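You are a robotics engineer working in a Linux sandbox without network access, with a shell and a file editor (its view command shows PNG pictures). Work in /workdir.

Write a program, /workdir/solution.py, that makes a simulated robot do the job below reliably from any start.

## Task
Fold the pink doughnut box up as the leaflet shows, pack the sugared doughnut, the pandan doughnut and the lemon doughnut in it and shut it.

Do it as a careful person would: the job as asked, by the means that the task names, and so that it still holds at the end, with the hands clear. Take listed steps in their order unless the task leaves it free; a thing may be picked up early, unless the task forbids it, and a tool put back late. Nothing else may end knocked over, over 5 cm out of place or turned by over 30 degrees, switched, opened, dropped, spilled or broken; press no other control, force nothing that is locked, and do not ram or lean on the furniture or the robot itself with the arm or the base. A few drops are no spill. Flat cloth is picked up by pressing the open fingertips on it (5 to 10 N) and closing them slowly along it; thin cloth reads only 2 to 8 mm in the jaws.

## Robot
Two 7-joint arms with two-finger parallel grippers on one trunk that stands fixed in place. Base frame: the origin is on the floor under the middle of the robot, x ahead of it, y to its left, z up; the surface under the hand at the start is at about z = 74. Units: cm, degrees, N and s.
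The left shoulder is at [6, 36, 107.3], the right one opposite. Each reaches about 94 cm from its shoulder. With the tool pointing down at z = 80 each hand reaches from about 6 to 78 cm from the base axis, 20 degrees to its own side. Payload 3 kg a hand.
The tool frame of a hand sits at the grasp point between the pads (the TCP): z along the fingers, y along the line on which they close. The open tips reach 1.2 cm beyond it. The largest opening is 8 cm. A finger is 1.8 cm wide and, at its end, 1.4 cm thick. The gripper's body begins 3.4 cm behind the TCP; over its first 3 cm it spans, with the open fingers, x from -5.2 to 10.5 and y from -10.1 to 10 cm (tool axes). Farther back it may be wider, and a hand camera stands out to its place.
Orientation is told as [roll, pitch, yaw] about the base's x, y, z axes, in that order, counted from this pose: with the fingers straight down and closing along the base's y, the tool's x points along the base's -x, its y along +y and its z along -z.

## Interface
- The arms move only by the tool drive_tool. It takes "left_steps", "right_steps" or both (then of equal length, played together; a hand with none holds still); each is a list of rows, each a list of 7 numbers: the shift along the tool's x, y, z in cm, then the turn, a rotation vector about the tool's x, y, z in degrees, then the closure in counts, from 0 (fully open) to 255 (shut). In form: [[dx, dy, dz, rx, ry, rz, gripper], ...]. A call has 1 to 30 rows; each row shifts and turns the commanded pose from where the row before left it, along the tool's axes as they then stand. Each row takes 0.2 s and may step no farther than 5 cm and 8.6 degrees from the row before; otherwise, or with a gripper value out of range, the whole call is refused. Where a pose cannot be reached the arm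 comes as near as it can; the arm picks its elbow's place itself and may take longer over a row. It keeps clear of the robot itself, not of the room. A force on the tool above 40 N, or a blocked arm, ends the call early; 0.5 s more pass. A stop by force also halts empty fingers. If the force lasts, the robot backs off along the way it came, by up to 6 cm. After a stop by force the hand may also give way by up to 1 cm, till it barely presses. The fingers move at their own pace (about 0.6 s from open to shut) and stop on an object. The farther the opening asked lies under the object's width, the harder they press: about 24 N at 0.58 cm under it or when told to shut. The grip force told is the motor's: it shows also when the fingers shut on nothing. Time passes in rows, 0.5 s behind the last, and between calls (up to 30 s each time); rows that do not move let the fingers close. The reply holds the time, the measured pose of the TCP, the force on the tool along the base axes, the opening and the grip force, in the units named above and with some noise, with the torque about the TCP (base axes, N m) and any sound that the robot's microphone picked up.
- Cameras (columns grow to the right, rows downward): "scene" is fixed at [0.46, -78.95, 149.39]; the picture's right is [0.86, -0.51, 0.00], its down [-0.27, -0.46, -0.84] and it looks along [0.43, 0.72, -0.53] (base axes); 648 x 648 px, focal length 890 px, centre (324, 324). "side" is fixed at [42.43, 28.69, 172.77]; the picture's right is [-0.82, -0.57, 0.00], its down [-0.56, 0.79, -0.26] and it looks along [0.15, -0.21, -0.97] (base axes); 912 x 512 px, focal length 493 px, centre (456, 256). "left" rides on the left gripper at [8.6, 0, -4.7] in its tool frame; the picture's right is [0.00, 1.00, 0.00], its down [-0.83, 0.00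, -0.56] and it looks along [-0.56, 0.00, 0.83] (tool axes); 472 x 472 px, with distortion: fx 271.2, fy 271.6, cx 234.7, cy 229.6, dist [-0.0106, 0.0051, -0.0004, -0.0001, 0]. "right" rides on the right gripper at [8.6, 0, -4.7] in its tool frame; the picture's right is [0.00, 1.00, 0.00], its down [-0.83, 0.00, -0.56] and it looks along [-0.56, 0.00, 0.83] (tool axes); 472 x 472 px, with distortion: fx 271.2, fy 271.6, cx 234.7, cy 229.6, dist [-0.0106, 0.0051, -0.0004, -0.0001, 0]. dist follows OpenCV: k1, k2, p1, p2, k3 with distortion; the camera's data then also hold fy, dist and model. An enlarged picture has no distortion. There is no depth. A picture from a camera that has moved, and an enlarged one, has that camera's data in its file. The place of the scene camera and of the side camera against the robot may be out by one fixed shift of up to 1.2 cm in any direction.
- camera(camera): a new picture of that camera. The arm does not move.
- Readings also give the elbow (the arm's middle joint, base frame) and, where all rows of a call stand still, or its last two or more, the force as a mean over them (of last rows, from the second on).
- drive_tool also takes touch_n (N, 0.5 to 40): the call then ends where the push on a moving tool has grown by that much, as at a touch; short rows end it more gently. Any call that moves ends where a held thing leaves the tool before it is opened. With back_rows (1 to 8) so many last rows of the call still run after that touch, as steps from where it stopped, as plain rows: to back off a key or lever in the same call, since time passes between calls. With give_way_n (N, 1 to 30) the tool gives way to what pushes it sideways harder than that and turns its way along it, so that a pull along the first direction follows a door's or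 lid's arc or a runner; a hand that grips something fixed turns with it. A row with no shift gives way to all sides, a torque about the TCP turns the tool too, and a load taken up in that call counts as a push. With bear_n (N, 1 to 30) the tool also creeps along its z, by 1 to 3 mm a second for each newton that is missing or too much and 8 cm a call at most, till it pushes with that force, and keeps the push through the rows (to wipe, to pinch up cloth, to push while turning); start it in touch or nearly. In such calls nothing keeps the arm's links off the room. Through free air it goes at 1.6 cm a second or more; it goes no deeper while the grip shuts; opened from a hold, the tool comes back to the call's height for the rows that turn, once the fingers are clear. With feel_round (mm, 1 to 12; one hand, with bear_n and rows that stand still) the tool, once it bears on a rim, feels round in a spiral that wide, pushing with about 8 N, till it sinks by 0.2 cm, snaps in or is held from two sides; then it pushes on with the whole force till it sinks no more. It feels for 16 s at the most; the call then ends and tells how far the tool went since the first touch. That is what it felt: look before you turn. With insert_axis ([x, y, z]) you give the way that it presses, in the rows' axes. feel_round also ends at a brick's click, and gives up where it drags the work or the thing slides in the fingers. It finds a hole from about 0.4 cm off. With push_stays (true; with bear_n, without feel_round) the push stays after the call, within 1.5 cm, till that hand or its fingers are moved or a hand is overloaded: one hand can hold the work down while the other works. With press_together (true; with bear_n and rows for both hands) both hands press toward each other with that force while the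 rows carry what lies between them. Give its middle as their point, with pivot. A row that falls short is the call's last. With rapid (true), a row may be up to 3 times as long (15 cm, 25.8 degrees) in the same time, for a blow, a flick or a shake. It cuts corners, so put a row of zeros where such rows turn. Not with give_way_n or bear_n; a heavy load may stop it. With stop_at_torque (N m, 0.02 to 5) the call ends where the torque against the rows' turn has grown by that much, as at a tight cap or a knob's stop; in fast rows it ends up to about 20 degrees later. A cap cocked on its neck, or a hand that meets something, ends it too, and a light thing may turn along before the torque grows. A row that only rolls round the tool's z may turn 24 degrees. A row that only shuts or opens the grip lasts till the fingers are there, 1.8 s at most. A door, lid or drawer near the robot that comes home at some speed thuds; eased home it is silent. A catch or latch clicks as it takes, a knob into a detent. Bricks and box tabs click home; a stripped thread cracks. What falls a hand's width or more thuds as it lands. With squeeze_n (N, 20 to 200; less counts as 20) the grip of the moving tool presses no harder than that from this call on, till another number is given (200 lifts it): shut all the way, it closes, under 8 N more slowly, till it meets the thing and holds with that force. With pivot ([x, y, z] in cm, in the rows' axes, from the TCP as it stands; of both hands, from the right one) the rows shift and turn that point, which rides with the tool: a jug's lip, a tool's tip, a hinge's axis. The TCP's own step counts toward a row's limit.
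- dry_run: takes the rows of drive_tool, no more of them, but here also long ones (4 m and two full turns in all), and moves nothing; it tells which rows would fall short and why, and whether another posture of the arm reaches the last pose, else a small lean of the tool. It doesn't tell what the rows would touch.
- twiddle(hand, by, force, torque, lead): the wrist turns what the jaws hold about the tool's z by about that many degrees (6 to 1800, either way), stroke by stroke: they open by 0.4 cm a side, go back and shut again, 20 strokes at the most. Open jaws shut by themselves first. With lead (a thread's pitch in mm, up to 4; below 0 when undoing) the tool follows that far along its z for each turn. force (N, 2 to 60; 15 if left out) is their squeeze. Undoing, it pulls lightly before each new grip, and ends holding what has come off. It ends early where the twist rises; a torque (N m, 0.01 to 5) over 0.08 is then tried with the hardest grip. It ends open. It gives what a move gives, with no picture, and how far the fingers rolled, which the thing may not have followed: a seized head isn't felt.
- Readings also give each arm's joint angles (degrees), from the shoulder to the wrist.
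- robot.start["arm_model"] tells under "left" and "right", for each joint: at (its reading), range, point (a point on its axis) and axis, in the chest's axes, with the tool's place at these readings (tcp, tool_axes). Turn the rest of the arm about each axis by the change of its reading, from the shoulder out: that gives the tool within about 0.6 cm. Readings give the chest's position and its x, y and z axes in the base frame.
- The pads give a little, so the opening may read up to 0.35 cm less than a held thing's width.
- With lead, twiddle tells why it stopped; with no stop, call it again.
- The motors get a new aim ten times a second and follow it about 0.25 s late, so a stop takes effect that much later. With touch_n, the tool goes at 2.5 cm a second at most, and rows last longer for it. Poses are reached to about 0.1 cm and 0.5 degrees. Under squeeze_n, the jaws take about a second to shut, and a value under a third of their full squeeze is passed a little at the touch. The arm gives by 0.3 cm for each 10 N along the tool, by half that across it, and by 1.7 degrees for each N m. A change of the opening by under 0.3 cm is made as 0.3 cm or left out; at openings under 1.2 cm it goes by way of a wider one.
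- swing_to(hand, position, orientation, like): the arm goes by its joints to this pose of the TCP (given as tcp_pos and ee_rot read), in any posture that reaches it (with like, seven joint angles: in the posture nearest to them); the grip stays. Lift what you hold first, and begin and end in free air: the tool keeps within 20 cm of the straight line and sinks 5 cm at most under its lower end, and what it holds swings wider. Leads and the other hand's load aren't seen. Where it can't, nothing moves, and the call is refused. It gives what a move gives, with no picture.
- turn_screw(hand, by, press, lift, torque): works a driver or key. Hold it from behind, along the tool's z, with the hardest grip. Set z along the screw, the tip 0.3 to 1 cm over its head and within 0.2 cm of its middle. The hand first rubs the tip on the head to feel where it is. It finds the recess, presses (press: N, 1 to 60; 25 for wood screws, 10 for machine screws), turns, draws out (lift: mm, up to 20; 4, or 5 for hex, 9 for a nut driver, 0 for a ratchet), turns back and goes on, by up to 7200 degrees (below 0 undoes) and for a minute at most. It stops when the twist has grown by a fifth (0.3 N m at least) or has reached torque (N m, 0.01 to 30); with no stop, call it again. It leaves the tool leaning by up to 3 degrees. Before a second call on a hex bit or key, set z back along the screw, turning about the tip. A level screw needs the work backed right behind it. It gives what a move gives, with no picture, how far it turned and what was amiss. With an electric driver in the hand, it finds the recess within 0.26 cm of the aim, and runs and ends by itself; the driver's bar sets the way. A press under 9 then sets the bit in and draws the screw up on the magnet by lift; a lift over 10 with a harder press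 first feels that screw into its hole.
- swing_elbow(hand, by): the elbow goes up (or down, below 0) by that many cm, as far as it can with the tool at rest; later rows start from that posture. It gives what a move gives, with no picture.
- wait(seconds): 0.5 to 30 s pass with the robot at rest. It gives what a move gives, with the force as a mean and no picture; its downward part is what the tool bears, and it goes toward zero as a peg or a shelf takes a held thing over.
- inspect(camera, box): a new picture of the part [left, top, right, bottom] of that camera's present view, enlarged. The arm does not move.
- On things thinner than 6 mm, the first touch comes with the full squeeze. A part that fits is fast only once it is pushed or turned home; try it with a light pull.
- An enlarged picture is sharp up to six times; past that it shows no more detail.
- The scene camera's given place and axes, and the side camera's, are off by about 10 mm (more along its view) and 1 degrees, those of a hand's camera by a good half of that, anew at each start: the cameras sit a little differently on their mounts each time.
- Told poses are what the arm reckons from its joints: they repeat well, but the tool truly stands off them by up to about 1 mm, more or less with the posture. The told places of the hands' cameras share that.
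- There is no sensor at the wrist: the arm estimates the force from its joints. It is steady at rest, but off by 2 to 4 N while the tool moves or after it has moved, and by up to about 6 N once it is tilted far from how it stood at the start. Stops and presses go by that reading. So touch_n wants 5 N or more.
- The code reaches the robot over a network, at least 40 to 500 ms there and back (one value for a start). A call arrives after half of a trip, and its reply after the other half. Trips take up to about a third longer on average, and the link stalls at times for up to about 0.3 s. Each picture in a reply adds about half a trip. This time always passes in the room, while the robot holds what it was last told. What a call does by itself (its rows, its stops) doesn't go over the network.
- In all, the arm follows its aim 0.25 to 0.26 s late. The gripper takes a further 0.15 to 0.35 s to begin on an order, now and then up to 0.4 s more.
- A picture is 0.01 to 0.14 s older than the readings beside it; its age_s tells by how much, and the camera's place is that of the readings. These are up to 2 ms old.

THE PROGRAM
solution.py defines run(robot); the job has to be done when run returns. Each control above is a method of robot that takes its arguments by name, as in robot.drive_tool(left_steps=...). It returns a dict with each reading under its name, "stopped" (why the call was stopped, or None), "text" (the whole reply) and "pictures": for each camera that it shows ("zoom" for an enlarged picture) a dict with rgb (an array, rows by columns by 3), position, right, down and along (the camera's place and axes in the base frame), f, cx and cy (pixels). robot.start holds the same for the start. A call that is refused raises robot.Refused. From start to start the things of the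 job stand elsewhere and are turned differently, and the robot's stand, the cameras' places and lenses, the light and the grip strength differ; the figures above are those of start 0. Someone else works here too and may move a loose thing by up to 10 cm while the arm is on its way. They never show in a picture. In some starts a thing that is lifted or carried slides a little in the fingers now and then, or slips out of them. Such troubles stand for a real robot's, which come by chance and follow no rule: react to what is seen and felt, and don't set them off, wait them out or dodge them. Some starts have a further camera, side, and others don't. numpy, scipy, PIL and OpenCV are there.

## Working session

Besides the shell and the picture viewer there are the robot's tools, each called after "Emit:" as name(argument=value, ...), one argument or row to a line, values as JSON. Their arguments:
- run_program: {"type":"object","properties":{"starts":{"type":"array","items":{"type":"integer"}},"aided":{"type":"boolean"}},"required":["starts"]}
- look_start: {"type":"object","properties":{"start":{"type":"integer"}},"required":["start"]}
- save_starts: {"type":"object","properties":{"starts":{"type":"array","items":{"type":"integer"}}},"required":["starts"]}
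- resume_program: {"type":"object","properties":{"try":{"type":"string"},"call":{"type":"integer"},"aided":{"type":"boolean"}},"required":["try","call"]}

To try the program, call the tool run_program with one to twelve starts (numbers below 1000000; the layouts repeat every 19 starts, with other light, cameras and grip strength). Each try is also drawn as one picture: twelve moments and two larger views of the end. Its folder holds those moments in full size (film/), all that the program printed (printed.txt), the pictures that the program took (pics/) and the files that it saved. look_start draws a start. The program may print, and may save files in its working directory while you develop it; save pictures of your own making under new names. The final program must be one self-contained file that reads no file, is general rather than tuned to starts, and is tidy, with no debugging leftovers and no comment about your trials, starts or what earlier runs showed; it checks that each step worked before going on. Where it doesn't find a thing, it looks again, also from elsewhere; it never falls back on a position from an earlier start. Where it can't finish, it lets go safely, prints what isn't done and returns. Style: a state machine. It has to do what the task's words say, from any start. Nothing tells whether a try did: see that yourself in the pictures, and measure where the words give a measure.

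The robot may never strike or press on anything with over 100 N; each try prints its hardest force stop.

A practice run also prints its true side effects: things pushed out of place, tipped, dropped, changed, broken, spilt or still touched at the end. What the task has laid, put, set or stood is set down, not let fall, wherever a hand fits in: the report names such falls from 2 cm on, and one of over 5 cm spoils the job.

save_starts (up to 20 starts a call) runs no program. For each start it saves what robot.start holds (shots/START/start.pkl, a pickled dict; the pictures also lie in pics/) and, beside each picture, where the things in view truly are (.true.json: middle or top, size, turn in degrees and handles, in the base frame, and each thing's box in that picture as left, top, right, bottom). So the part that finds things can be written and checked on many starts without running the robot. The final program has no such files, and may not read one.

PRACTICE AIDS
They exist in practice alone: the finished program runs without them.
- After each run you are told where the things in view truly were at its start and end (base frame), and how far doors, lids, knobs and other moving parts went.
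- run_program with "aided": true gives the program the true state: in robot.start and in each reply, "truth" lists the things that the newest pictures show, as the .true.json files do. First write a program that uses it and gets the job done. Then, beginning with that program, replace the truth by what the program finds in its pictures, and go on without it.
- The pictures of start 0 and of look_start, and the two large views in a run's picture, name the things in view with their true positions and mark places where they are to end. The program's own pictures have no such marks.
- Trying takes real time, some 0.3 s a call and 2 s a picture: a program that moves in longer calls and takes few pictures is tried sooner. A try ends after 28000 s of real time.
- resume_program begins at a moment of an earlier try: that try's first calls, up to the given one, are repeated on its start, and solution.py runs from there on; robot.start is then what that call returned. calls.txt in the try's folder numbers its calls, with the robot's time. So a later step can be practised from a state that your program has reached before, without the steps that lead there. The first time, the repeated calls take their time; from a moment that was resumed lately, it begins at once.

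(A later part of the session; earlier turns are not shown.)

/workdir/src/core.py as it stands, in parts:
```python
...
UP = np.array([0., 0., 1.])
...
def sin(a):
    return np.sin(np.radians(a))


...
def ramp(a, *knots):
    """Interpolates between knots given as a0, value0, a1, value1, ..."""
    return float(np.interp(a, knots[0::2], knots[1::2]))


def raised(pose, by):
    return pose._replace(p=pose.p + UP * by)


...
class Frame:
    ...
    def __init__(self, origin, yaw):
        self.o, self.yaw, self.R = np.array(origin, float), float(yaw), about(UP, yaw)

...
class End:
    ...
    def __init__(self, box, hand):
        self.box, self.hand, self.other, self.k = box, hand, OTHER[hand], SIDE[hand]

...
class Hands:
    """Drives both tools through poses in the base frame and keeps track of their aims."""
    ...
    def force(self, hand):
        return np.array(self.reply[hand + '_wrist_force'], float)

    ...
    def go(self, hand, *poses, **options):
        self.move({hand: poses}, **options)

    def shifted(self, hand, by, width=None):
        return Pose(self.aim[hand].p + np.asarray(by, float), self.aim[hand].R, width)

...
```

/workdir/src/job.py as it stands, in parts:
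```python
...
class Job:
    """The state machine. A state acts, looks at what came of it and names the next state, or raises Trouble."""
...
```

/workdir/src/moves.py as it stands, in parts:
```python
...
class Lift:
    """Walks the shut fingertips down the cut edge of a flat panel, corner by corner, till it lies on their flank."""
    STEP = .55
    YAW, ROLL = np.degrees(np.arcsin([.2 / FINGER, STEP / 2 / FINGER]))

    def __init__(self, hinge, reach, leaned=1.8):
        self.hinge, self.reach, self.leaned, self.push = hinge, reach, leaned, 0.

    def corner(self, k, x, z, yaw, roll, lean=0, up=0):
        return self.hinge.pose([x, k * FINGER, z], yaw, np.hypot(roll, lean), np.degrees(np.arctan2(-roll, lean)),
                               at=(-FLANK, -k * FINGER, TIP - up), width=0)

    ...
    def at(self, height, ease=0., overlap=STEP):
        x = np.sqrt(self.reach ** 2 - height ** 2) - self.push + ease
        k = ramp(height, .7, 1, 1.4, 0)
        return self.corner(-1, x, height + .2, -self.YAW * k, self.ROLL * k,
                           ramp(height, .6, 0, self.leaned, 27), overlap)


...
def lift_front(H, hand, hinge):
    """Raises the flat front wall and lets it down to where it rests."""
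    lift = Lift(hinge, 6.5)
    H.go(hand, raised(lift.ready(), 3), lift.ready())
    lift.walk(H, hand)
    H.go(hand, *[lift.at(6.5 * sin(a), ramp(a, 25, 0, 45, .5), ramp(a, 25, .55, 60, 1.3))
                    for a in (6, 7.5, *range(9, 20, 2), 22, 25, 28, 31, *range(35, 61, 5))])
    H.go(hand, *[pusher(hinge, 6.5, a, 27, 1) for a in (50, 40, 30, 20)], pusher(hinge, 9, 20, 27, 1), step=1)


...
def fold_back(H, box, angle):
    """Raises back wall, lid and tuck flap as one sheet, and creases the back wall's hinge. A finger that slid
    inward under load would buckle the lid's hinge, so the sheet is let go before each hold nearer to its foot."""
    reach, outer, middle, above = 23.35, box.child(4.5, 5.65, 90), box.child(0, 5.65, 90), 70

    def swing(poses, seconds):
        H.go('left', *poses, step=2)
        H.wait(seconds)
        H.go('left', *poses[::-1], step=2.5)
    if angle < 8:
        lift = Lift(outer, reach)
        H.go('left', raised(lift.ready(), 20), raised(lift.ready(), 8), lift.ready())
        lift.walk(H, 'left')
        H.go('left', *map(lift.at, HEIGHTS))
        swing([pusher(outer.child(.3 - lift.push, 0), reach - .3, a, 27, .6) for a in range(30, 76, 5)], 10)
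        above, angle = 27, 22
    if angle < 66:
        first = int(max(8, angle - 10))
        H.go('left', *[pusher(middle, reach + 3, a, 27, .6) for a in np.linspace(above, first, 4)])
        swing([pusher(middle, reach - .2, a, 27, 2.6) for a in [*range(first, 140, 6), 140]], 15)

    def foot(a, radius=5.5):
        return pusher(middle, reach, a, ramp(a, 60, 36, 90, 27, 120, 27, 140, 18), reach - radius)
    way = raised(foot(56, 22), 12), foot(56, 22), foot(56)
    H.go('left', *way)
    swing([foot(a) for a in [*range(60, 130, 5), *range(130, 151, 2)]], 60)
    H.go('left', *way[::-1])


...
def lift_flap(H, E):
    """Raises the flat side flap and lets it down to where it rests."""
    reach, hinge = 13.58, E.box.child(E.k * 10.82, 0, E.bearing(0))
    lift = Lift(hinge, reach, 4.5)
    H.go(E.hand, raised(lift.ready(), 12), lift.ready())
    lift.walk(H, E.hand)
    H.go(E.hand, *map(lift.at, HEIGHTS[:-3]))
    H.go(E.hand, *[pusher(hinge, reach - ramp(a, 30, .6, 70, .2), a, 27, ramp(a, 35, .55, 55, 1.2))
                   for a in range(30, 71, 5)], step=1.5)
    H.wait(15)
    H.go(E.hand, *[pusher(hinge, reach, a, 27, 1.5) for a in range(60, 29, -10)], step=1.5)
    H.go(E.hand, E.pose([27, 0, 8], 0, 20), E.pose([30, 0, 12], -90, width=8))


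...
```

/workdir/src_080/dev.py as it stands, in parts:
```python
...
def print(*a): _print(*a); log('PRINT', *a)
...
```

```bash
cd /workdir; python3 - <<'E'
import re
p='src/moves.py'; s=open(p).read()
s=s.replace('''    """Walks the shut fingertips down the cut edge of a flat panel, corner by corner, till it lies on their flank."""
''','''    """Walks the shut fingertips down the cut edge of a flat panel, corner by corner, till it lies on their flank.
    While the edge rises, the fingers lean back and come square to it, each between two heights."""
''')
s=s.replace('''    def __init__(self, hinge, reach, leaned=1.8):
        self.hinge, self.reach, self.leaned, self.push = hinge, reach, leaned, 0.
''','''    def __init__(self, hinge, reach, leaning, squaring=(.7, 1.4)):
        self.hinge, self.reach, self.leaning, self.squaring, self.push = hinge, reach, leaning, squaring, 0.
''')
s=s.replace('''        k = ramp(height, .7, 1, 1.4, 0)
        return self.corner(-1, x, height + .2, -self.YAW * k, self.ROLL * k,
                           ramp(height, .6, 0, self.leaned, 27), overlap)
''','''        askew, lean = np.interp(height, self.squaring, (1, 0)), np.interp(height, self.leaning, (0, 27))
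        return self.corner(-1, x, height + .2, -self.YAW * askew, self.ROLL * askew, lean, overlap)
''')
s=s.replace("lift = Lift(hinge, 6.5)\n","lift = Lift(hinge, 6.5, (.5, 1.25), (1.4, 2.4))\n")
s=s.replace("lift = Lift(outer, reach)\n","lift = Lift(outer, reach, (.6, 1.8))\n")
s=s.replace("lift = Lift(hinge, reach, 4.5)\n","lift = Lift(hinge, reach, (.6, 4.5))\n")
s=s.replace('''    H.go(hand, *[lift.at(6.5 * sin(a), ramp(a, 25, 0, 45, .5), ramp(a, 25, .55, 60, 1.3))
                    for a in''','''    H.go(hand, *[lift.at(6.5 * sin(a), ramp(a, 25, 0, 45, .5), ramp(a, 25, .55, 60, 1.3))
                 for a in''')
open(p,'w').write(s)
E
cat > src/exp.py <<'E'


BRACED = True
def old_press(self, hand, pose, force, push):
    self.go(hand, raised(pose, .8))
    idle = self.force(hand)[2]
    self.go(hand, raised(pose, -force / 45), step=.3)
    for _ in range(3):
        missing = force - (self.force(hand)[2] - idle)
        if abs(missing) > 3:
            self.go(hand, self.shifted(hand, -UP * np.clip(missing / 40, -.3, .3)), step=.15)
if not BRACED: Hands.press = old_press
def front_wall(self):
    print('RAISED after', self.failures['raise_front',], 'failures')
    raise Late
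Job.front_wall = front_wall
E
diff src_080/moves.py src/moves.py; ./build.sh core.py eyes.py moves.py job.py dev.py exp.py
```

```text
25c25,26
<     """Walks the shut fingertips down the cut edge of a flat panel, corner by corner, till it lies on their flank."""
---
>     """Walks the shut fingertips down the cut edge of a flat panel, corner by corner, till it lies on their flank.
>     While the edge rises, the fingers lean back and come square to it, each between two heights."""
29,30c30,31
<     def __init__(self, hinge, reach, leaned=1.8):
<         self.hinge, self.reach, self.leaned, self.push = hinge, reach, leaned, 0.
---
>     def __init__(self, hinge, reach, leaning, squaring=(.7, 1.4)):
>         self.hinge, self.reach, self.leaning, self.squaring, self.push = hinge, reach, leaning, squaring, 0.
63,65c64,65
<         k = ramp(height, .7, 1, 1.4, 0)
<         return self.corner(-1, x, height + .2, -self.YAW * k, self.ROLL * k,
<                            ramp(height, .6, 0, self.leaned, 27), overlap)
---
>         askew, lean = np.interp(height, self.squaring, (1, 0)), np.interp(height, self.leaning, (0, 27))
>         return self.corner(-1, x, height + .2, -self.YAW * askew, self.ROLL * askew, lean, overlap)
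73c73
<     lift = Lift(hinge, 6.5)
---
>     lift = Lift(hinge, 6.5, (.5, 1.25), (1.4, 2.4))
77c77
<                     for a in (6, 7.5, *range(9, 20, 2), 22, 25, 28, 31, *range(35, 61, 5))])
---
>                  for a in (6, 7.5, *range(9, 20, 2), 22, 25, 28, 31, *range(35, 61, 5))])
103c103
<         lift = Lift(outer, reach)
---
>         lift = Lift(outer, reach, (.6, 1.8))
197c197
<     lift = Lift(hinge, reach, 4.5)
---
>     lift = Lift(hinge, reach, (.6, 4.5))
```

Emit:
run_program(
  starts=[190,192,195,196,197,198,199,200,203,204,205,208],
  aided=true,
)

```text
start 190: the program ran to its end; ended at 57 s after 41 calls; force stops 0; side effects: none; picture: runs/084_start190/film.png
truly, at the start (base frame, cm): pink doughnut box middle [52.3, 26.1, 74.1], turned -143.0 degrees; sugared doughnut middle [53.8, -22.0, 76.3], turned -67.0 degrees; pink doughnut box inside top [52.6, 25.8, 74.3], turned -143.0 degrees; pandan doughnut middle [61.8, -18.5, 76.3], turned -67.0 degrees; lemon doughnut middle [69.9, -15.0, 76.3], turned -67.0 degrees; serving board middle [61.8, -18.5, 74.6], turned -67.0 degrees; pink doughnut box back wall middle [57.6, 18.9, 74.1], turned to -0.0 degrees (shut 90.0, open 0.0); pink doughnut box right lid wing middle [53.1, 4.7, 74.1], turned to 0.0 degrees (shut 90.0, open 0.0); pink doughnut box lid middle [62.8, 11.9, 74.1], turned to -0.0 degrees (shut 90.0, open 0.0); pink doughnut box left back ear middle [68.0, 26.8, 74.1], turned to 0.0 degrees (shut 90.0, open 0.0); pink doughnut box right back ear middle [47.1, 11.3, 74.1], turned to 0.0 degrees (shut 90.0, open 0.0); pink doughnut box front wall middle [47.0, 33.2, 74.1], turned to 0.0 degrees (shut 90.0, open 0.0); pink doughnut box left outer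 wall middle [63.7, 34.5, 74.1], turned to -0.0 degrees (shut 90.0, open 0.0); pink doughnut box right outer wall middle [41.0, 17.7, 74.1], turned to -0.0 degrees (shut 90.0, open 0.0); pink doughnut box left lid wing middle [72.6, 19.1, 74.1], turned to 0.0 degrees (shut 90.0, open 0.0); pink doughnut box left wall top middle [66.5, 36.6, 74.1], turned to 0.0 degrees (shut 90.0, open 0.0)
truly, at the end (base frame, cm): pink doughnut box middle [52.4, 26.0, 74.2], turned -144.0 degrees; sugared doughnut middle [53.8, -22.0, 76.3], turned -67.0 degrees; pink doughnut box inside top [52.6, 25.7, 74.3], turned -144.0 degrees; pandan doughnut middle [61.8, -18.5, 76.3], turned -67.0 degrees; lemon doughnut middle [69.9, -15.0, 76.3], turned -67.0 degrees; pink doughnut box right back ear middle [47.0, 11.3, 74.2], turned to 0.0 degrees (shut 90.0, open 0.0); pink doughnut box right lid wing middle [53.0, 4.6, 74.2], turned to 0.0 degrees (shut 90.0, open 0.0); pink doughnut box left front ear middle [57.9, 40.5, 75.5], turned to 0.0 degrees (shut 90.0, open 0.0); pink doughnut box front wall middle [47.3, 32.9, 75.6], turned to 26.6 degrees (shut 90.0, open 0.0); pink doughnut box right wall top middle [38.1, 15.6, 74.2], turned to -0.0 degrees (shut 90.0, open 0.0); pink doughnut box right outer wall middle [41.0, 17.7, 74.2], turned to 0.0 degrees (shut 90.0, open 0.0); pink doughnut box right inner wall middle [35.2, 13.5, 74.2], turned to -0.0 degrees (shut 90.0, open 0.0); pink doughnut box back wall middle [57.6, 18.8, 74.1], turned to -0.0 degrees (shut 90.0, open 0.0); pink doughnut box lid middle [62.8, 11.8, 74.2], turned to 0.0 degrees (shut 90.0, open 0.0); pink doughnut box right front ear middle [36.9, 25.1, 75.5], turned to 0.0 degrees (shut 90.0, open 0.0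); pink doughnut box tuck flap middle [67.7, 5.0, 74.2], turned to -0.0 degrees (shut 90.0, open 0.0)
truly, parts that move: pink doughnut box back wall turns from 90 (shut) to 0 (open) degrees: -0 at the start, -0 to -0 on the way, -0 at the end; pink doughnut box right lid wing turns from 90 (shut) to 0 (open) degrees: 0 at the start, 0 to 0 on the way, 0 at the end; pink doughnut box lid turns from 90 (shut) to 0 (open) degrees: -0 at the start, -0 to -0 on the way, 0 at the end; pink doughnut box left back ear turns from 90 (shut) to 0 (open) degrees: 0 at the start, 0 to 0.1 on the way, 0.1 at the end; pink doughnut box right back ear turns from 90 (shut) to 0 (open) degrees: 0 at the start, 0 to 0 on the way, 0 at the end; pink doughnut box front wall turns from 90 (shut) to 0 (open) degrees: 0 at the start, 0 to 59 on the way, 26.6 at the end; pink doughnut box left outer wall turns from 90 (shut) to 0 (open) degrees: -0 at the start, -0 to -0 on the way, 0 at the end; pink doughnut box right outer wall turns from 90 (shut) to 0 (open) degrees: -0 at the start, -0 to -0 on the way, 0 at the end
RAISED after 0 failures

start 192: the program ran to its end; ended at 64 s after 41 calls; force stops 0; side effects: none; picture: runs/084_start192/film.png
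truly, at the start (base frame, cm): pink doughnut box middle [40.0, 4.5, 74.1], turned -85.0 degrees; sugared doughnut middle [48.2, -31.3, 76.3], turned -24.0 degrees; pink doughnut box inside top [40.4, 4.6, 74.3], turned -85.0 degrees; pandan doughnut middle [51.9, -23.3, 76.3], turned -24.0 degrees; lemon doughnut middle [55.5, -15.2, 76.3], turned -24.0 degrees; serving board middle [51.9, -23.3, 74.6], turned -24.0 degrees; pink doughnut box lid middle [57.6, 6.2, 74.1], turned to -0.0 degrees (shut 90.0, open 0.0); pink doughnut box back wall middle [48.9, 5.4, 74.1], turned to -0.0 degrees (shut 90.0, open 0.0); pink doughnut box left lid wing middle [56.4, 18.3, 74.1], turned to 0.0 degrees (shut 90.0, open 0.0); pink doughnut box left back ear middle [47.5, 18.3, 74.1], turned to 0.0 degrees (shut 90.0, open 0.0); pink doughnut box tuck flap middle [65.9, 7.0, 74.1], turned to -0.0 degrees (shut 90.0, open 0.0); pink doughnut box right inner wall middle [42.0, -16.6, 74.1], turned to 0.0 degrees (shut 90.0, open 0.0); pink doughnut box left outer wall middle [38.6, 18.6, 74.1], turned to -0.0 degrees (shut 90.0, open 0.0); pink doughnut box right lid wing middle [58.7, -5.8, 74.1], turned to 0.0 degrees (shut 90.0, open 0.0); pink doughnut box left wall top middle [38.3, 22.1, 74.1], turned to 0.0 degrees (shut 90.0, open 0.0); pink doughnut box right back ear middle [49.9, -7.6, 74.1], turned to 0.0 degrees (shut 90.0, open 0.0)
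truly, at the end (base frame, cm): pink doughnut box middle [40.0, 4.5, 74.2], turned -84.0 degrees; sugared doughnut middle [48.2, -31.3, 76.3], turned -24.0 degrees; pink doughnut box inside top [40.4, 4.6, 74.3], turned -84.0 degrees; pandan doughnut middle [51.9, -23.3, 76.3], turned -24.0 degrees; lemon doughnut middle [55.5, -15.2, 76.3], turned -24.0 degrees; pink doughnut box right front ear middle [32.9, -9.3, 75.5], turned to 0.0 degrees (shut 90.0, open 0.0); pink doughnut box left inner wall middle [37.9, 25.6, 74.2], turned to -0.0 degrees (shut 90.0, open 0.0); pink doughnut box left wall top middle [38.2, 22.1, 74.2], turned to -0.0 degrees (shut 90.0, open 0.0); pink doughnut box right inner wall middle [42.1, -16.6, 74.2], turned to -0.0 degrees (shut 90.0, open 0.0); pink doughnut box left front ear middle [30.3, 16.6, 75.5], turned to 0.0 degrees (shut 90.0, open 0.0); pink doughnut box right wall top middle [41.8, -13.1, 74.2], turned to -0.0 degrees (shut 90.0, open 0.0); pink doughnut box left outer wall middle [38.6, 18.5, 74.2], turned to 0.0 degrees (shut 90.0, open 0.0); pink doughnut box right outer wall middle [41.4, -9.5, 74.2], turned to 0.0 degrees (shut 90.0, open 0.0); pink doughnut box left back ear middle [47.4, 18.3, 74.2], turned to 0.0 degrees (shut 90.0, open 0.0); serving board middle [51.9, -23.3, 74.6], turned -24.0 degrees; pink doughnut box right back ear middle [50.0, -7.5, 74.2], turned to 0.0 degrees (shut 90.0, open 0.0)
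truly, parts that move: pink doughnut box lid turns from 90 (shut) to 0 (open) degrees: -0 at the start, -0 to -0 on the way, 0 at the end; pink doughnut box back wall turns from 90 (shut) to 0 (open) degrees: -0 at the start, -0 to -0 on the way, -0 at the end; pink doughnut box left lid wing turns from 90 (shut) to 0 (open) degrees: 0 at the start, 0 to 0 on the way, 0 at the end; pink doughnut box left back ear turns from 90 (shut) to 0 (open) degrees: 0 at the start, 0 to 0 on the way, 0 at the end; pink doughnut box tuck flap turns from 90 (shut) to 0 (open) degrees: -0 at the start, -0 to -0 on the way, -0 at the end; pink doughnut box right inner wall turns from 90 (shut) to 0 (open) degrees: 0 at the start, 0 to 0 on the way, -0 at the end; pink doughnut box left outer wall turns from 90 (shut) to 0 (open) degrees: -0 at the start, -0 to -0 on the way, 0 at the end; pink doughnut box right lid wing turns from 90 (shut) to 0 (open) degrees: 0 at the start, 0 to 0 on the way, 0 at the end
RAISED after 0 failures

start 195: the program ran to its end; ended at 59 s after 40 calls; force stops 0; side effects: none; picture: runs/084_start195/film.png
truly, at the start (base frame, cm): pink doughnut box middle [43.1, 25.9, 74.1], turned -90.0 degrees; sugared doughnut middle [41.5, -21.7, 76.3], turned -46.0 degrees; pink doughnut box inside top [43.5, 25.9, 74.3], turned -90.0 degrees; pandan doughnut middle [47.8, -15.5, 76.3], turned -46.0 degrees; lemon doughnut middle [54.1, -9.4, 76.3], turned -46.0 degrees; pink doughnut box back wall middle [52.0, 25.9, 74.1], turned to -0.0 degrees (shut 90.0, open 0.0); pink doughnut box lid middle [60.7, 25.9, 74.1], turned to -0.0 degrees (shut 90.0, open 0.0); pink doughnut box left back ear middle [51.8, 38.9, 74.1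], turned to 0.0 degrees (shut 90.0, open 0.0); pink doughnut box left lid wing middle [60.7, 38.0, 74.1], turned to 0.0 degrees (shut 90.0, open 0.0); pink doughnut box right back ear middle [51.9, 12.9, 74.1], turned to 0.0 degrees (shut 90.0, open 0.0); pink doughnut box right lid wing middle [60.8, 13.8, 74.1], turned to 0.0 degrees (shut 90.0, open 0.0); pink doughnut box tuck flap middle [69.1, 26.0, 74.1], turned to -0.0 degrees (shut 90.0, open 0.0); serving board middle [47.8, -15.5, 74.6], turned -46.0 degrees; pink doughnut box left outer wall middle [43.0, 40.0, 74.1], turned to -0.0 degrees (shut 90.0, open 0.0); pink doughnut box right outer wall middle [43.2, 11.8, 74.1], turned to -0.0 degrees (shut 90.0, open 0.0); pink doughnut box front wall middle [34.2, 25.8, 74.1], turned to 0.0 degrees (shut 90.0, open 0.0)
truly, at the end (base frame, cm): pink doughnut box middle [43.1, 25.9, 74.2], turned -90.0 degrees; sugared doughnut middle [41.5, -21.7, 76.3], turned -46.0 degrees; pink doughnut box inside top [43.5, 25.9, 74.3], turned -90.0 degrees; pandan doughnut middle [47.8, -15.5, 76.3], turned -46.0 degrees; lemon doughnut middle [54.1, -9.4, 76.3], turned -46.0 degrees; pink doughnut box left front ear middle [34.6, 38.9, 75.6], turned to 0.0 degrees (shut 90.0, open 0.0); pink doughnut box right front ear middle [34.8, 12.9, 75.6], turned to 0.0 degrees (shut 90.0, open 0.0); pink doughnut box left inner wall middle [43.0, 47.1, 74.2], turned to -0.0 degrees (shut 90.0, open 0.0); pink doughnut box right inner wall middle [43.2, 4.7, 74.2], turned to -0.0 degrees (shut 90.0, open 0.0); pink doughnut box left wall top middle [43.0, 43.6, 74.2], turned to -0.0 degrees (shut 90.0, open 0.0); pink doughnut box right wall top middle [43.2, 8.2, 74.2],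 turned to -0.0 degrees (shut 90.0, open 0.0); pink doughnut box left outer wall middle [43.1, 40.0, 74.2], turned to 0.0 degrees (shut 90.0, open 0.0); pink doughnut box right outer wall middle [43.2, 11.8, 74.2], turned to 0.0 degrees (shut 90.0, open 0.0); pink doughnut box left back ear middle [51.8, 38.9, 74.2], turned to 0.1 degrees (shut 90.0, open 0.0); pink doughnut box right back ear middle [52.0, 12.9, 74.2], turned to 0.1 degrees (shut 90.0, open 0.0); pink doughnut box front wall middle [34.6, 25.9, 75.6], turned to 27.4 degrees (shut 90.0, open 0.0)
truly, parts that move: pink doughnut box back wall turns from 90 (shut) to 0 (open) degrees: -0 at the start, -0 to -0 on the way, -0 at the end; pink doughnut box lid turns from 90 (shut) to 0 (open) degrees: -0 at the start, -0 to -0 on the way, 0 at the end; pink doughnut box left back ear turns from 90 (shut) to 0 (open) degrees: 0 at the start, 0 to 0.1 on the way, 0.1 at the end; pink doughnut box left lid wing turns from 90 (shut) to 0 (open) degrees: 0 at the start, 0 to 0.1 on the way, 0.1 at the end; pink doughnut box right back ear turns from 90 (shut) to 0 (open) degrees: 0 at the start, 0 to 0.1 on the way, 0.1 at the end; pink doughnut box right lid wing turns from 90 (shut) to 0 (open) degrees: 0 at the start, 0 to 0.1 on the way, 0.1 at the end; pink doughnut box tuck flap turns from 90 (shut) to 0 (open) degrees: -0 at the start, -0 to -0 on the way, -0 at the end; pink doughnut box left outer wall turns from 90 (shut) to 0 (open) degrees: -0 at the start, -0 to -0 on the way, 0 at the end
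RAISED after 0 failures

start 196: the program ran to its end; ended at 63 s after 40 calls; force stops 0; side effects: none; picture: runs/084_start196/film.png
truly, at the start (base frame, cm): pink doughnut box middle [51.3, 22.4, 74.1], turned -108.0 degrees; sugared doughnut middle [46.9, -8.8, 76.3], turned -121.0 degrees; pink doughnut box inside top [51.7, 22.3, 74.3], turned -108.0 degrees; pandan doughnut middle [54.5, -13.3, 76.3], turned -121.0 degrees; lemon doughnut middle [62.1, -17.7, 76.3], turned -121.0 degrees; pink doughnut box back wall middle [59.8, 19.7, 74.1], turned to -0.0 degrees (shut 90.0, open 0.0); pink doughnut box left back ear middle [63.7, 32.1, 74.1], turned to 0.0 degrees (shut 90.0, open 0.0); serving board middle [54.5, -13.3, 74.6], turned -121.0 degrees; pink doughnut box left outer wall middle [55.7, 35.8, 74.1], turned to -0.0 degrees (shut 90.0, open 0.0); pink doughnut box lid middle [68.1, 16.9, 74.1], turned to -0.0 degrees (shut 90.0, open 0.0); pink doughnut box left wall top middle [56.8, 39.2, 74.1], turned to 0.0 degrees (shut 90.0, open 0.0); pink doughnut box left lid wing middle [71.8, 28.4, 74.1], turned to 0.0 degrees (shut 90.0, open 0.0); pink doughnut box front wall middle [42.9, 25.2, 74.1], turned to 0.0 degrees (shut 90.0, open 0.0); pink doughnut box left front ear middle [47.0, 37.5, 74.1], turned to -0.0 degrees (shut 90.0, open 0.0); pink doughnut box left inner wall middle [57.9, 42.6, 74.1], turned to 0.0 degrees (shut 90.0, open 0.0); pink doughnut box right back ear middle [55.6, 7.4, 74.1], turned to 0.0 degrees (shut 90.0, open 0.0)
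truly, at the end (base frame, cm): pink doughnut box middle [51.3, 22.5, 74.2], turned -108.0 degrees; sugared doughnut middle [46.9, -8.8, 76.3], turned -121.0 degrees; pink doughnut box inside top [51.7, 22.3, 74.3], turned -108.0 degrees; pandan doughnut middle [54.5, -13.3, 76.3], turned -121.0 degrees; lemon doughnut middle [62.1, -17.7, 76.3], turned -121.0 degrees; pink doughnut box left front ear middle [47.3, 37.4, 75.6], turned to 0.0 degrees (shut 90.0, open 0.0); pink doughnut box right inner wall middle [44.7, 2.3, 74.2], turned to -0.0 degrees (shut 90.0, open 0.0); pink doughnut box right wall top middle [45.8, 5.7, 74.2], turned to -0.0 degrees (shut 90.0, open 0.0); pink doughnut box right outer wall middle [46.9, 9.1, 74.2], turned to 0.0 degrees (shut 90.0, open 0.0); pink doughnut box right front ear middle [39.2, 12.7, 75.6], turned to 0.0 degrees (shut 90.0, open 0.0); pink doughnut box right back ear middle [55.6, 7.4, 74.2], turned to 0.0 degrees (shut 90.0, open 0.0); pink doughnut box left wall top middle [56.8, 39.3, 74.2], turned to -0.0 degrees (shut 90.0, open 0.0); pink doughnut box left inner wall middle [57.9, 42.6, 74.2], turned to -0.0 degrees (shut 90.0, open 0.0); pink doughnut box left outer wall middle [55.7, 35.9, 74.2], turned to 0.0 degrees (shut 90.0, open 0.0); pink doughnut box front wall middle [43.2, 25.1, 75.6], turned to 27.0 degrees (shut 90.0, open 0.0); serving board middle [54.5, -13.3, 74.6], turned -121.0 degrees
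truly, parts that move: pink doughnut box back wall turns from 90 (shut) to 0 (open) degrees: -0 at the start, -0 to -0 on the way, -0 at the end; pink doughnut box left back ear turns from 90 (shut) to 0 (open) degrees: 0 at the start, 0 to 0 on the way, 0 at the end; pink doughnut box left outer wall turns from 90 (shut) to 0 (open) degrees: -0 at the start, -0 to -0 on the way, 0 at the end; pink doughnut box lid turns from 90 (shut) to 0 (open) degrees: -0 at the start, -0 to -0 on the way, 0 at the end; pink doughnut box left wall top turns from 90 (shut) to 0 (open) degrees: 0 at the start, 0 to 0 on the way, -0 at the end; pink doughnut box left lid wing turns from 90 (shut) to 0 (open) degrees: 0 at the start, 0 to 0 on the way, 0 at the end; pink doughnut box front wall turns from 90 (shut) to 0 (open) degrees: 0 at the start, 0 to 59.5 on the way, 27 at the end; pink doughnut box left front ear turns from 90 (shut) to 0 (open) degrees: -0 at the start, -0 to -0 on the way, 0 at the end
RAISED after 0 failures

start 197: the program ran to its end; ended at 55 s after 40 calls; force stops 0; side effects: none; picture: runs/084_start197/film.png
truly, at the start (base frame, cm): pink doughnut box middle [53.9, 27.4, 74.1], turned -67.0 degrees; sugared doughnut middle [64.9, -3.0, 76.3], turned 83.0 degrees; pink doughnut box inside top [54.3, 27.5, 74.3], turned -67.0 degrees; pandan doughnut middle [56.1, -2.0, 76.3], turned 83.0 degrees; lemon doughnut middle [47.4, -0.9, 76.3], turned 83.0 degrees; pink doughnut box left front ear middle [40.7, 35.8, 74.1], turned to -0.0 degrees (shut 90.0, open 0.0); pink doughnut box left outer wall middle [48.3, 40.3, 74.1], turned to -0.0 degrees (shut 90.0, open 0.0); pink doughnut box left wall top middle [46.9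, 43.6, 74.1], turned to 0.0 degrees (shut 90.0, open 0.0); serving board middle [56.1, -2.0, 74.6], turned 83.0 degrees; pink doughnut box left inner wall middle [45.5, 46.8, 74.1], turned to 0.0 degrees (shut 90.0, open 0.0); pink doughnut box front wall middle [45.7, 23.8, 74.1], turned to 0.0 degrees (shut 90.0, open 0.0); pink doughnut box left back ear middle [56.8, 42.8, 74.1], turned to 0.0 degrees (shut 90.0, open 0.0); pink doughnut box right front ear middle [51.0, 11.9, 74.1], turned to -0.0 degrees (shut 90.0, open 0.0); pink doughnut box right inner wall middle [62.3, 7.9, 74.1], turned to 0.0 degrees (shut 90.0, open 0.0); pink doughnut box right wall top middle [60.9, 11.1, 74.1], turned to 0.0 degrees (shut 90.0, open 0.0); pink doughnut box back wall middle [62.1, 30.9, 74.1], turned to -0.0 degrees (shut 90.0, open 0.0)
truly, at the end (base frame, cm): pink doughnut box middle [54.0, 27.4, 74.2], turned -66.0 degrees; sugared doughnut middle [64.9, -3.0, 76.3], turned 83.0 degrees; pink doughnut box inside top [54.4, 27.6, 74.3], turned -66.0 degrees; pandan doughnut middle [56.1, -2.0, 76.3], turned 83.0 degrees; lemon doughnut middle [47.4, -0.9, 76.3], turned 83.0 degrees; pink doughnut box right front ear middle [51.5, 12.1, 75.5], turned to 0.0 degrees (shut 90.0, open 0.0); pink doughnut box left inner wall middle [45.4, 46.8, 74.2], turned to -0.0 degrees (shut 90.0, open 0.0); pink doughnut box left wall top middle [46.8, 43.6, 74.2], turned to -0.0 degrees (shut 90.0, open 0.0); pink doughnut box left outer wall middle [48.3, 40.3, 74.2], turned to 0.2 degrees (shut 90.0, open 0.0); pink doughnut box left front ear middle [41.0, 35.9, 75.5], turned to 0.0 degrees (shut 90.0, open 0.0); serving board middle [56.1, -2.0, 74.6], turned 83.0 degrees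; pink doughnut box left back ear middle [56.8, 42.9, 74.2], turned to 0.0 degrees (shut 90.0, open 0.0); pink doughnut box right wall top middle [61.1, 11.2, 74.2], turned to -0.0 degrees (shut 90.0, open 0.0); pink doughnut box right outer wall middle [59.7, 14.5, 74.2], turned to 0.2 degrees (shut 90.0, open 0.0); pink doughnut box right inner wall middle [62.6, 8.0, 74.2], turned to -0.0 degrees (shut 90.0, open 0.0); pink doughnut box front wall middle [46.2, 24.0, 75.6], turned to 26.0 degrees (shut 90.0, open 0.0)
truly, parts that move: pink doughnut box left front ear turns from 90 (shut) to 0 (open) degrees: -0 at the start, -0 to -0 on the way, 0 at the end; pink doughnut box left outer wall turns from 90 (shut) to 0 (open) degrees: -0 at the start, -0 to 0.2 on the way, 0.2 at the end; pink doughnut box left wall top turns from 90 (shut) to 0 (open) degrees: 0 at the start, 0 to 0 on the way, -0 at the end; pink doughnut box left inner wall turns from 90 (shut) to 0 (open) degrees: 0 at the start, 0 to 0 on the way, -0 at the end; pink doughnut box front wall turns from 90 (shut) to 0 (open) degrees: 0 at the start, 0 to 57.8 on the way, 26 at the end; pink doughnut box left back ear turns from 90 (shut) to 0 (open) degrees: 0 at the start, 0 to 0 on the way, 0 at the end; pink doughnut box right front ear turns from 90 (shut) to 0 (open) degrees: -0 at the start, -0 to -0 on the way, 0 at the end; pink doughnut box right inner wall turns from 90 (shut) to 0 (open) degrees: 0 at the start, 0 to 0 on the way, -0 at the end
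RAISED after 0 failures

start 198: the program ran to its end; ended at 64 s after 43 calls; force stops 0; side effects: none; picture: runs/084_start198/film.png
truly, at the start (base frame, cm): pink doughnut box middle [47.8, 19.6, 74.1], turned -115.0 degrees; sugared doughnut middle [36.5, -15.0, 76.3], turned -118.0 degrees; pink doughnut box inside top [48.2, 19.4, 74.3], turned -115.0 degrees; pandan doughnut middle [44.3, -19.1, 76.3], turned -118.0 degrees; lemon doughnut middle [52.1, -23.2, 76.3], turned -118.0 degrees; pink doughnut box back wall middle [56.0, 15.9, 74.1], turned to -0.0 degrees (shut 90.0, open 0.0); pink doughnut box lid middle [63.9, 12.2, 74.1], turned to -0.0 degrees (shut 90.0, open 0.0); pink doughnut box left back ear middle [61.2, 27.7, 74.1], turned to 0.0 degrees (shut 90.0, open 0.0); serving board middle [44.3, -19.1, 74.6], turned -118.0 degrees; yellow t-shirt middle [72.0, -42.1, 77.6], its own corners (two of the hem, then the upper outer ends) [[80.0, -42.2, 74.2], [72.8, -43.2, 74.2], [67.3, -32.9, 74.1], [77.5, -50.5, 74.1]], the middle of its top edge [63.7, -40.8, 74.5], 19% lying open; pink doughnut box right back ear middle [50.4, 4.1, 74.1], turned to 0.0 degrees (shut 90.0, open 0.0); pink doughnut box left outer wall middle [53.7, 32.4, 74.1], turned to -0.0 degrees (shut 90.0, open 0.0); pink doughnut box left lid wing middle [68.9, 23.2, 74.1], turned to 0.0 degrees (shut 90.0, open 0.0); pink doughnut box front wall middle [39.8, 23.3, 74.1], turned to 0.0 degrees (shut 90.0, open 0.0); pink doughnut box right lid wing middle [58.9, 1.2, 74.1], turned to 0.0 degrees (shut 90.0, open 0.0); pink doughnut box right outer wall middle [42.0, 6.7, 74.1], turned to -0.0 degrees (shut 90.0, open 0.0)
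truly, at the end (base frame, cm): pink doughnut box middle [47.8, 19.6, 74.2], turned -115.0 degrees; sugared doughnut middle [36.5, -15.0, 76.3], turned -118.0 degrees; pink doughnut box inside top [48.2, 19.4, 74.3], turned -115.0 degrees; pandan doughnut middle [44.3, -19.1, 76.3], turned -118.0 degrees; lemon doughnut middle [52.1, -23.2, 76.3], turned -118.0 degrees; pink doughnut box left front ear middle [45.5, 34.9, 75.6], turned to 0.0 degrees (shut 90.0, open 0.0); pink doughnut box right inner wall middle [39.0, 0.3, 74.2], turned to -0.0 degrees (shut 90.0, open 0.0); pink doughnut box right wall top middle [40.5, 3.5, 74.2], turned to -0.0 degrees (shut 90.0, open 0.0); pink doughnut box right outer wall middle [41.9, 6.8, 74.2], turned to 0.0 degrees (shut 90.0, open 0.0); pink doughnut box right back ear middle [50.4, 4.1, 74.2], turned to 0.0 degrees (shut 90.0, open 0.0); pink doughnut box right front ear middle [34.7, 11.3, 75.6], turned to 0.0 degrees (shut 90.0, open 0.0); pink doughnut box front wall middle [40.1, 23.1, 75.6], turned to 27.3 degrees (shut 90.0, open 0.0); pink doughnut box left wall top middle [55.2, 35.7, 74.2], turned to -0.0 degrees (shut 90.0, open 0.0); pink doughnut box left outer wall middle [53.7, 32.4, 74.2], turned to 0.0 degrees (shut 90.0, open 0.0); pink doughnut box left inner wall middle [56.6, 38.9, 74.2], turned to -0.0 degrees (shut 90.0, open 0.0); serving board middle [44.3, -19.1, 74.6], turned -118.0 degrees
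truly, parts that move: pink doughnut box back wall turns from 90 (shut) to 0 (open) degrees: -0 at the start, -0 to -0 on the way, -0 at the end; pink doughnut box lid turns from 90 (shut) to 0 (open) degrees: -0 at the start, -0 to -0 on the way, 0 at the end; pink doughnut box left back ear turns from 90 (shut) to 0 (open) degrees: 0 at the start, 0 to 0 on the way, 0 at the end; pink doughnut box right back ear turns from 90 (shut) to 0 (open) degrees: 0 at the start, 0 to 0 on the way, 0 at the end; pink doughnut box left outer wall turns from 90 (shut) to 0 (open) degrees: -0 at the start, -0 to -0 on the way, 0 at the end; pink doughnut box left lid wing turns from 90 (shut) to 0 (open) degrees: 0 at the start, 0 to 0 on the way, 0 at the end; pink doughnut box front wall turns from 90 (shut) to 0 (open) degrees: 0 at the start, 0 to 60.2 on the way, 27.3 at the end; pink doughnut box right lid wing turns from 90 (shut) to 0 (open) degrees: 0 at the start, 0 to 0 on the way, 0 at the end
RAISED after 0 failures

start 199: the program ran to its end; ended at 109 s after 76 calls; force stops 2, the hardest at 40 N; side effects: none; picture: runs/084_start199/film.png
truly, at the start (base frame, cm): pink doughnut box middle [59.2, 24.7, 74.1], turned -126.0 degrees; sugared doughnut middle [70.5, -20.0, 76.3], turned 60.0 degrees; pink doughnut box inside top [59.5, 24.5, 74.3], turned -126.0 degrees; pandan doughnut middle [62.9, -15.5, 76.3], turned 60.0 degrees; lemon doughnut middle [55.3, -11.1, 76.3], turned 60.0 degrees; serving board middle [62.9, -15.5, 74.6], turned 60.0 degrees; pink doughnut box left outer wall middle [67.5, 36.1, 74.1], turned to -0.0 degrees (shut 90.0, open 0.0); pink doughnut box left front ear middle [59.7, 40.4, 74.1], turned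 to -0.0 degrees (shut 90.0, open 0.0); pink doughnut box left wall top middle [69.6, 39.0, 74.1], turned to 0.0 degrees (shut 90.0, open 0.0); pink doughnut box front wall middle [52.0, 29.9, 74.1], turned to 0.0 degrees (shut 90.0, open 0.0); pink doughnut box left back ear middle [73.9, 30.1, 74.1], turned to 0.0 degrees (shut 90.0, open 0.0); pink doughnut box left inner wall middle [71.6, 41.9, 74.1], turned to 0.0 degrees (shut 90.0, open 0.0); pink doughnut box back wall middle [66.4, 19.5, 74.1], turned to -0.0 degrees (shut 90.0, open 0.0); pink doughnut box left lid wing middle [80.6, 24.2, 74.1], turned to 0.0 degrees (shut 90.0, open 0.0); pink doughnut box right front ear middle [44.5, 19.3, 74.1], turned to -0.0 degrees (shut 90.0, open 0.0); pink doughnut box right outer wall middle [50.9, 13.3, 74.1], turned to -0.0 degrees (shut 90.0, open 0.0)
truly, at the end (base frame, cm): pink doughnut box middle [59.5, 23.9, 74.2], turned -127.0 degrees; sugared doughnut middle [70.5, -20.0, 76.3], turned 60.0 degrees; pink doughnut box inside top [59.8, 23.7, 74.3], turned -127.0 degrees; pandan doughnut middle [62.9, -15.5, 76.3], turned 60.0 degrees; lemon doughnut middle [55.3, -11.1, 76.3], turned 60.0 degrees; pink doughnut box left front ear middle [60.6, 39.4, 75.6], turned to -0.0 degrees (shut 90.0, open 0.0); pink doughnut box right inner wall middle [46.8, 6.9, 74.2], turned to -0.0 degrees (shut 90.0, open 0.0); pink doughnut box right back ear middle [58.7, 8.2, 74.2], turned to 0.3 degrees (shut 90.0, open 0.0); pink doughnut box right wall top middle [48.9, 9.8, 74.2], turned to -0.0 degrees (shut 90.0, open 0.0); pink doughnut box right outer wall middle [51.0, 12.6, 74.2], turned to 0.2 degrees (shut 90.0, open 0.0); pink doughnut box front wall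 middle [52.7, 29.0, 75.6], turned to 26.9 degrees (shut 90.0, open 0.0); pink doughnut box right lid wing middle [66.4, 3.6, 74.2], turned to 0.2 degrees (shut 90.0, open 0.0); pink doughnut box right front ear middle [45.0, 18.6, 75.6], turned to -0.0 degrees (shut 90.0, open 0.0); pink doughnut box left outer wall middle [68.0, 35.2, 74.2], turned to 0.1 degrees (shut 90.0, open 0.0); pink doughnut box left wall top middle [70.1, 38.0, 74.2], turned to -0.0 degrees (shut 90.0, open 0.0); pink doughnut box left inner wall middle [72.2, 40.9, 74.2], turned to -0.0 degrees (shut 90.0, open 0.0)
truly, parts that move: pink doughnut box left outer wall turns from 90 (shut) to 0 (open) degrees: -0 at the start, -0 to 0.3 on the way, 0.1 at the end; pink doughnut box left front ear turns from 90 (shut) to 0 (open) degrees: -0 at the start, -0 to -0 on the way, -0 at the end; pink doughnut box left wall top turns from 90 (shut) to 0 (open) degrees: 0 at the start, 0 to 0 on the way, -0 at the end; pink doughnut box front wall turns from 90 (shut) to 0 (open) degrees: 0 at the start, 0 to 59.1 on the way, 26.9 at the end; pink doughnut box left back ear turns from 90 (shut) to 0 (open) degrees: 0 at the start, 0 to 0.2 on the way, 0.2 at the end; pink doughnut box left inner wall turns from 90 (shut) to 0 (open) degrees: 0 at the start, 0 to 0 on the way, -0 at the end; pink doughnut box back wall turns from 90 (shut) to 0 (open) degrees: -0 at the start, -0 to -0 on the way, 0 at the end; pink doughnut box left lid wing turns from 90 (shut) to 0 (open) degrees: 0 at the start, 0 to 0.1 on the way, 0.1 at the end
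raise_front: the panel "front" stands at 0 degrees
RAISED after 1 failures

start 200: the program ran to its end; ended at 74 s after 41 calls; force stops 0; side effects: none; picture: runs/084_start200/film.png
truly, at the start (base frame, cm): pink doughnut box middle [54.4, 26.0, 74.1], turned -108.0 degrees; sugared doughnut middle [68.9, -17.8, 76.3], turned 68.0 degrees; pink doughnut box inside top [54.8, 25.9, 74.3], turned -108.0 degrees; pandan doughnut middle [60.7, -14.5, 76.3], turned 68.0 degrees; lemon doughnut middle [52.5, -11.3, 76.3], turned 68.0 degrees; serving board middle [60.7, -14.5, 74.6], turned 68.0 degrees; pink doughnut box front wall middle [46.0, 28.8, 74.1], turned to 0.0 degrees (shut 90.0, open 0.0); pink doughnut box back wall middle [62.9, 23.3, 74.1], turned to -0.0 degrees (shut 90.0, open 0.0); pink doughnut box left outer wall middle [58.8, 39.4, 74.1], turned to -0.0 degrees (shut 90.0, open 0.0); pink doughnut box left front ear middle [50.1, 41.1, 74.1], turned to -0.0 degrees (shut 90.0, open 0.0); pink doughnut box left back ear middle [66.8, 35.7, 74.1], turned to 0.0 degrees (shut 90.0, open 0.0); pink doughnut box left wall top middle [59.9, 42.8, 74.1], turned to 0.0 degrees (shut 90.0, open 0.0); pink doughnut box right front ear middle [42.0, 16.4, 74.1], turned to -0.0 degrees (shut 90.0, open 0.0); pink doughnut box right outer wall middle [50.0, 12.6, 74.1], turned to -0.0 degrees (shut 90.0, open 0.0); pink doughnut box right back ear middle [58.7, 11.0, 74.1], turned to 0.0 degrees (shut 90.0, open 0.0); pink doughnut box left inner wall middle [61.0, 46.2, 74.1], turned to 0.0 degrees (shut 90.0, open 0.0)
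truly, at the end (base frame, cm): pink doughnut box middle [54.4, 26.0, 74.2], turned -108.0 degrees; sugared doughnut middle [68.9, -17.8, 76.3], turned 68.0 degrees; pink doughnut box inside top [54.8, 25.9, 74.3], turned -108.0 degrees; pandan doughnut middle [60.7, -14.5, 76.3], turned 68.0 degrees; lemon doughnut middle [52.5, -11.3, 76.3], turned 68.0 degrees; pink doughnut box left front ear middle [50.4, 40.9, 75.6], turned to 0.0 degrees (shut 90.0, open 0.0); pink doughnut box right inner wall middle [47.9, 5.8, 74.2], turned to -0.0 degrees (shut 90.0, open 0.0); pink doughnut box right wall top middle [49.0, 9.2, 74.2], turned to -0.0 degrees (shut 90.0, open 0.0); pink doughnut box right outer wall middle [50.1, 12.6, 74.2], turned to 0.0 degrees (shut 90.0, open 0.0); pink doughnut box right front ear middle [42.4, 16.2, 75.6], turned to 0.0 degrees (shut 90.0, open 0.0); pink doughnut box right back ear middle [58.8, 10.9, 74.2], turned to 0.1 degrees (shut 90.0, open 0.0); pink doughnut box left wall top middle [59.8, 42.8, 74.2], turned to -0.0 degrees (shut 90.0, open 0.0); pink doughnut box left inner wall middle [60.9, 46.2, 74.2], turned to -0.0 degrees (shut 90.0, open 0.0); pink doughnut box left outer wall middle [58.7, 39.4, 74.2], turned to 0.0 degrees (shut 90.0, open 0.0); pink doughnut box front wall middle [46.3, 28.6, 75.6], turned to 27.3 degrees (shut 90.0, open 0.0); pink doughnut box right lid wing middle [67.5, 9.1, 74.2], turned to 0.0 degrees (shut 90.0, open 0.0)
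truly, parts that move: pink doughnut box front wall turns from 90 (shut) to 0 (open) degrees: 0 at the start, 0 to 59 on the way, 27.3 at the end; pink doughnut box back wall turns from 90 (shut) to 0 (open) degrees: -0 at the start, -0 to -0 on the way, -0 at the end; pink doughnut box left outer wall turns from 90 (shut) to 0 (open) degrees: -0 at the start, -0 to -0 on the way, 0 at the end; pink doughnut box left front ear turns from 90 (shut) to 0 (open) degrees: -0 at the start, -0 to -0 on the way, 0 at the end; pink doughnut box left back ear turns from 90 (shut) to 0 (open) degrees: 0 at the start, 0 to 0 on the way, 0 at the end; pink doughnut box left wall top turns from 90 (shut) to 0 (open) degrees: 0 at the start, 0 to 0 on the way, -0 at the end; pink doughnut box right front ear turns from 90 (shut) to 0 (open) degrees: -0 at the start, -0 to -0 on the way, 0 at the end; pink doughnut box right outer wall turns from 90 (shut) to 0 (open) degrees: -0 at the start, -0 to -0 on the way, 0 at the end
RAISED after 0 failures

start 203: the program ran to its end; ended at 65 s after 41 calls; force stops 0; side effects: none; picture: runs/084_start203/film.png
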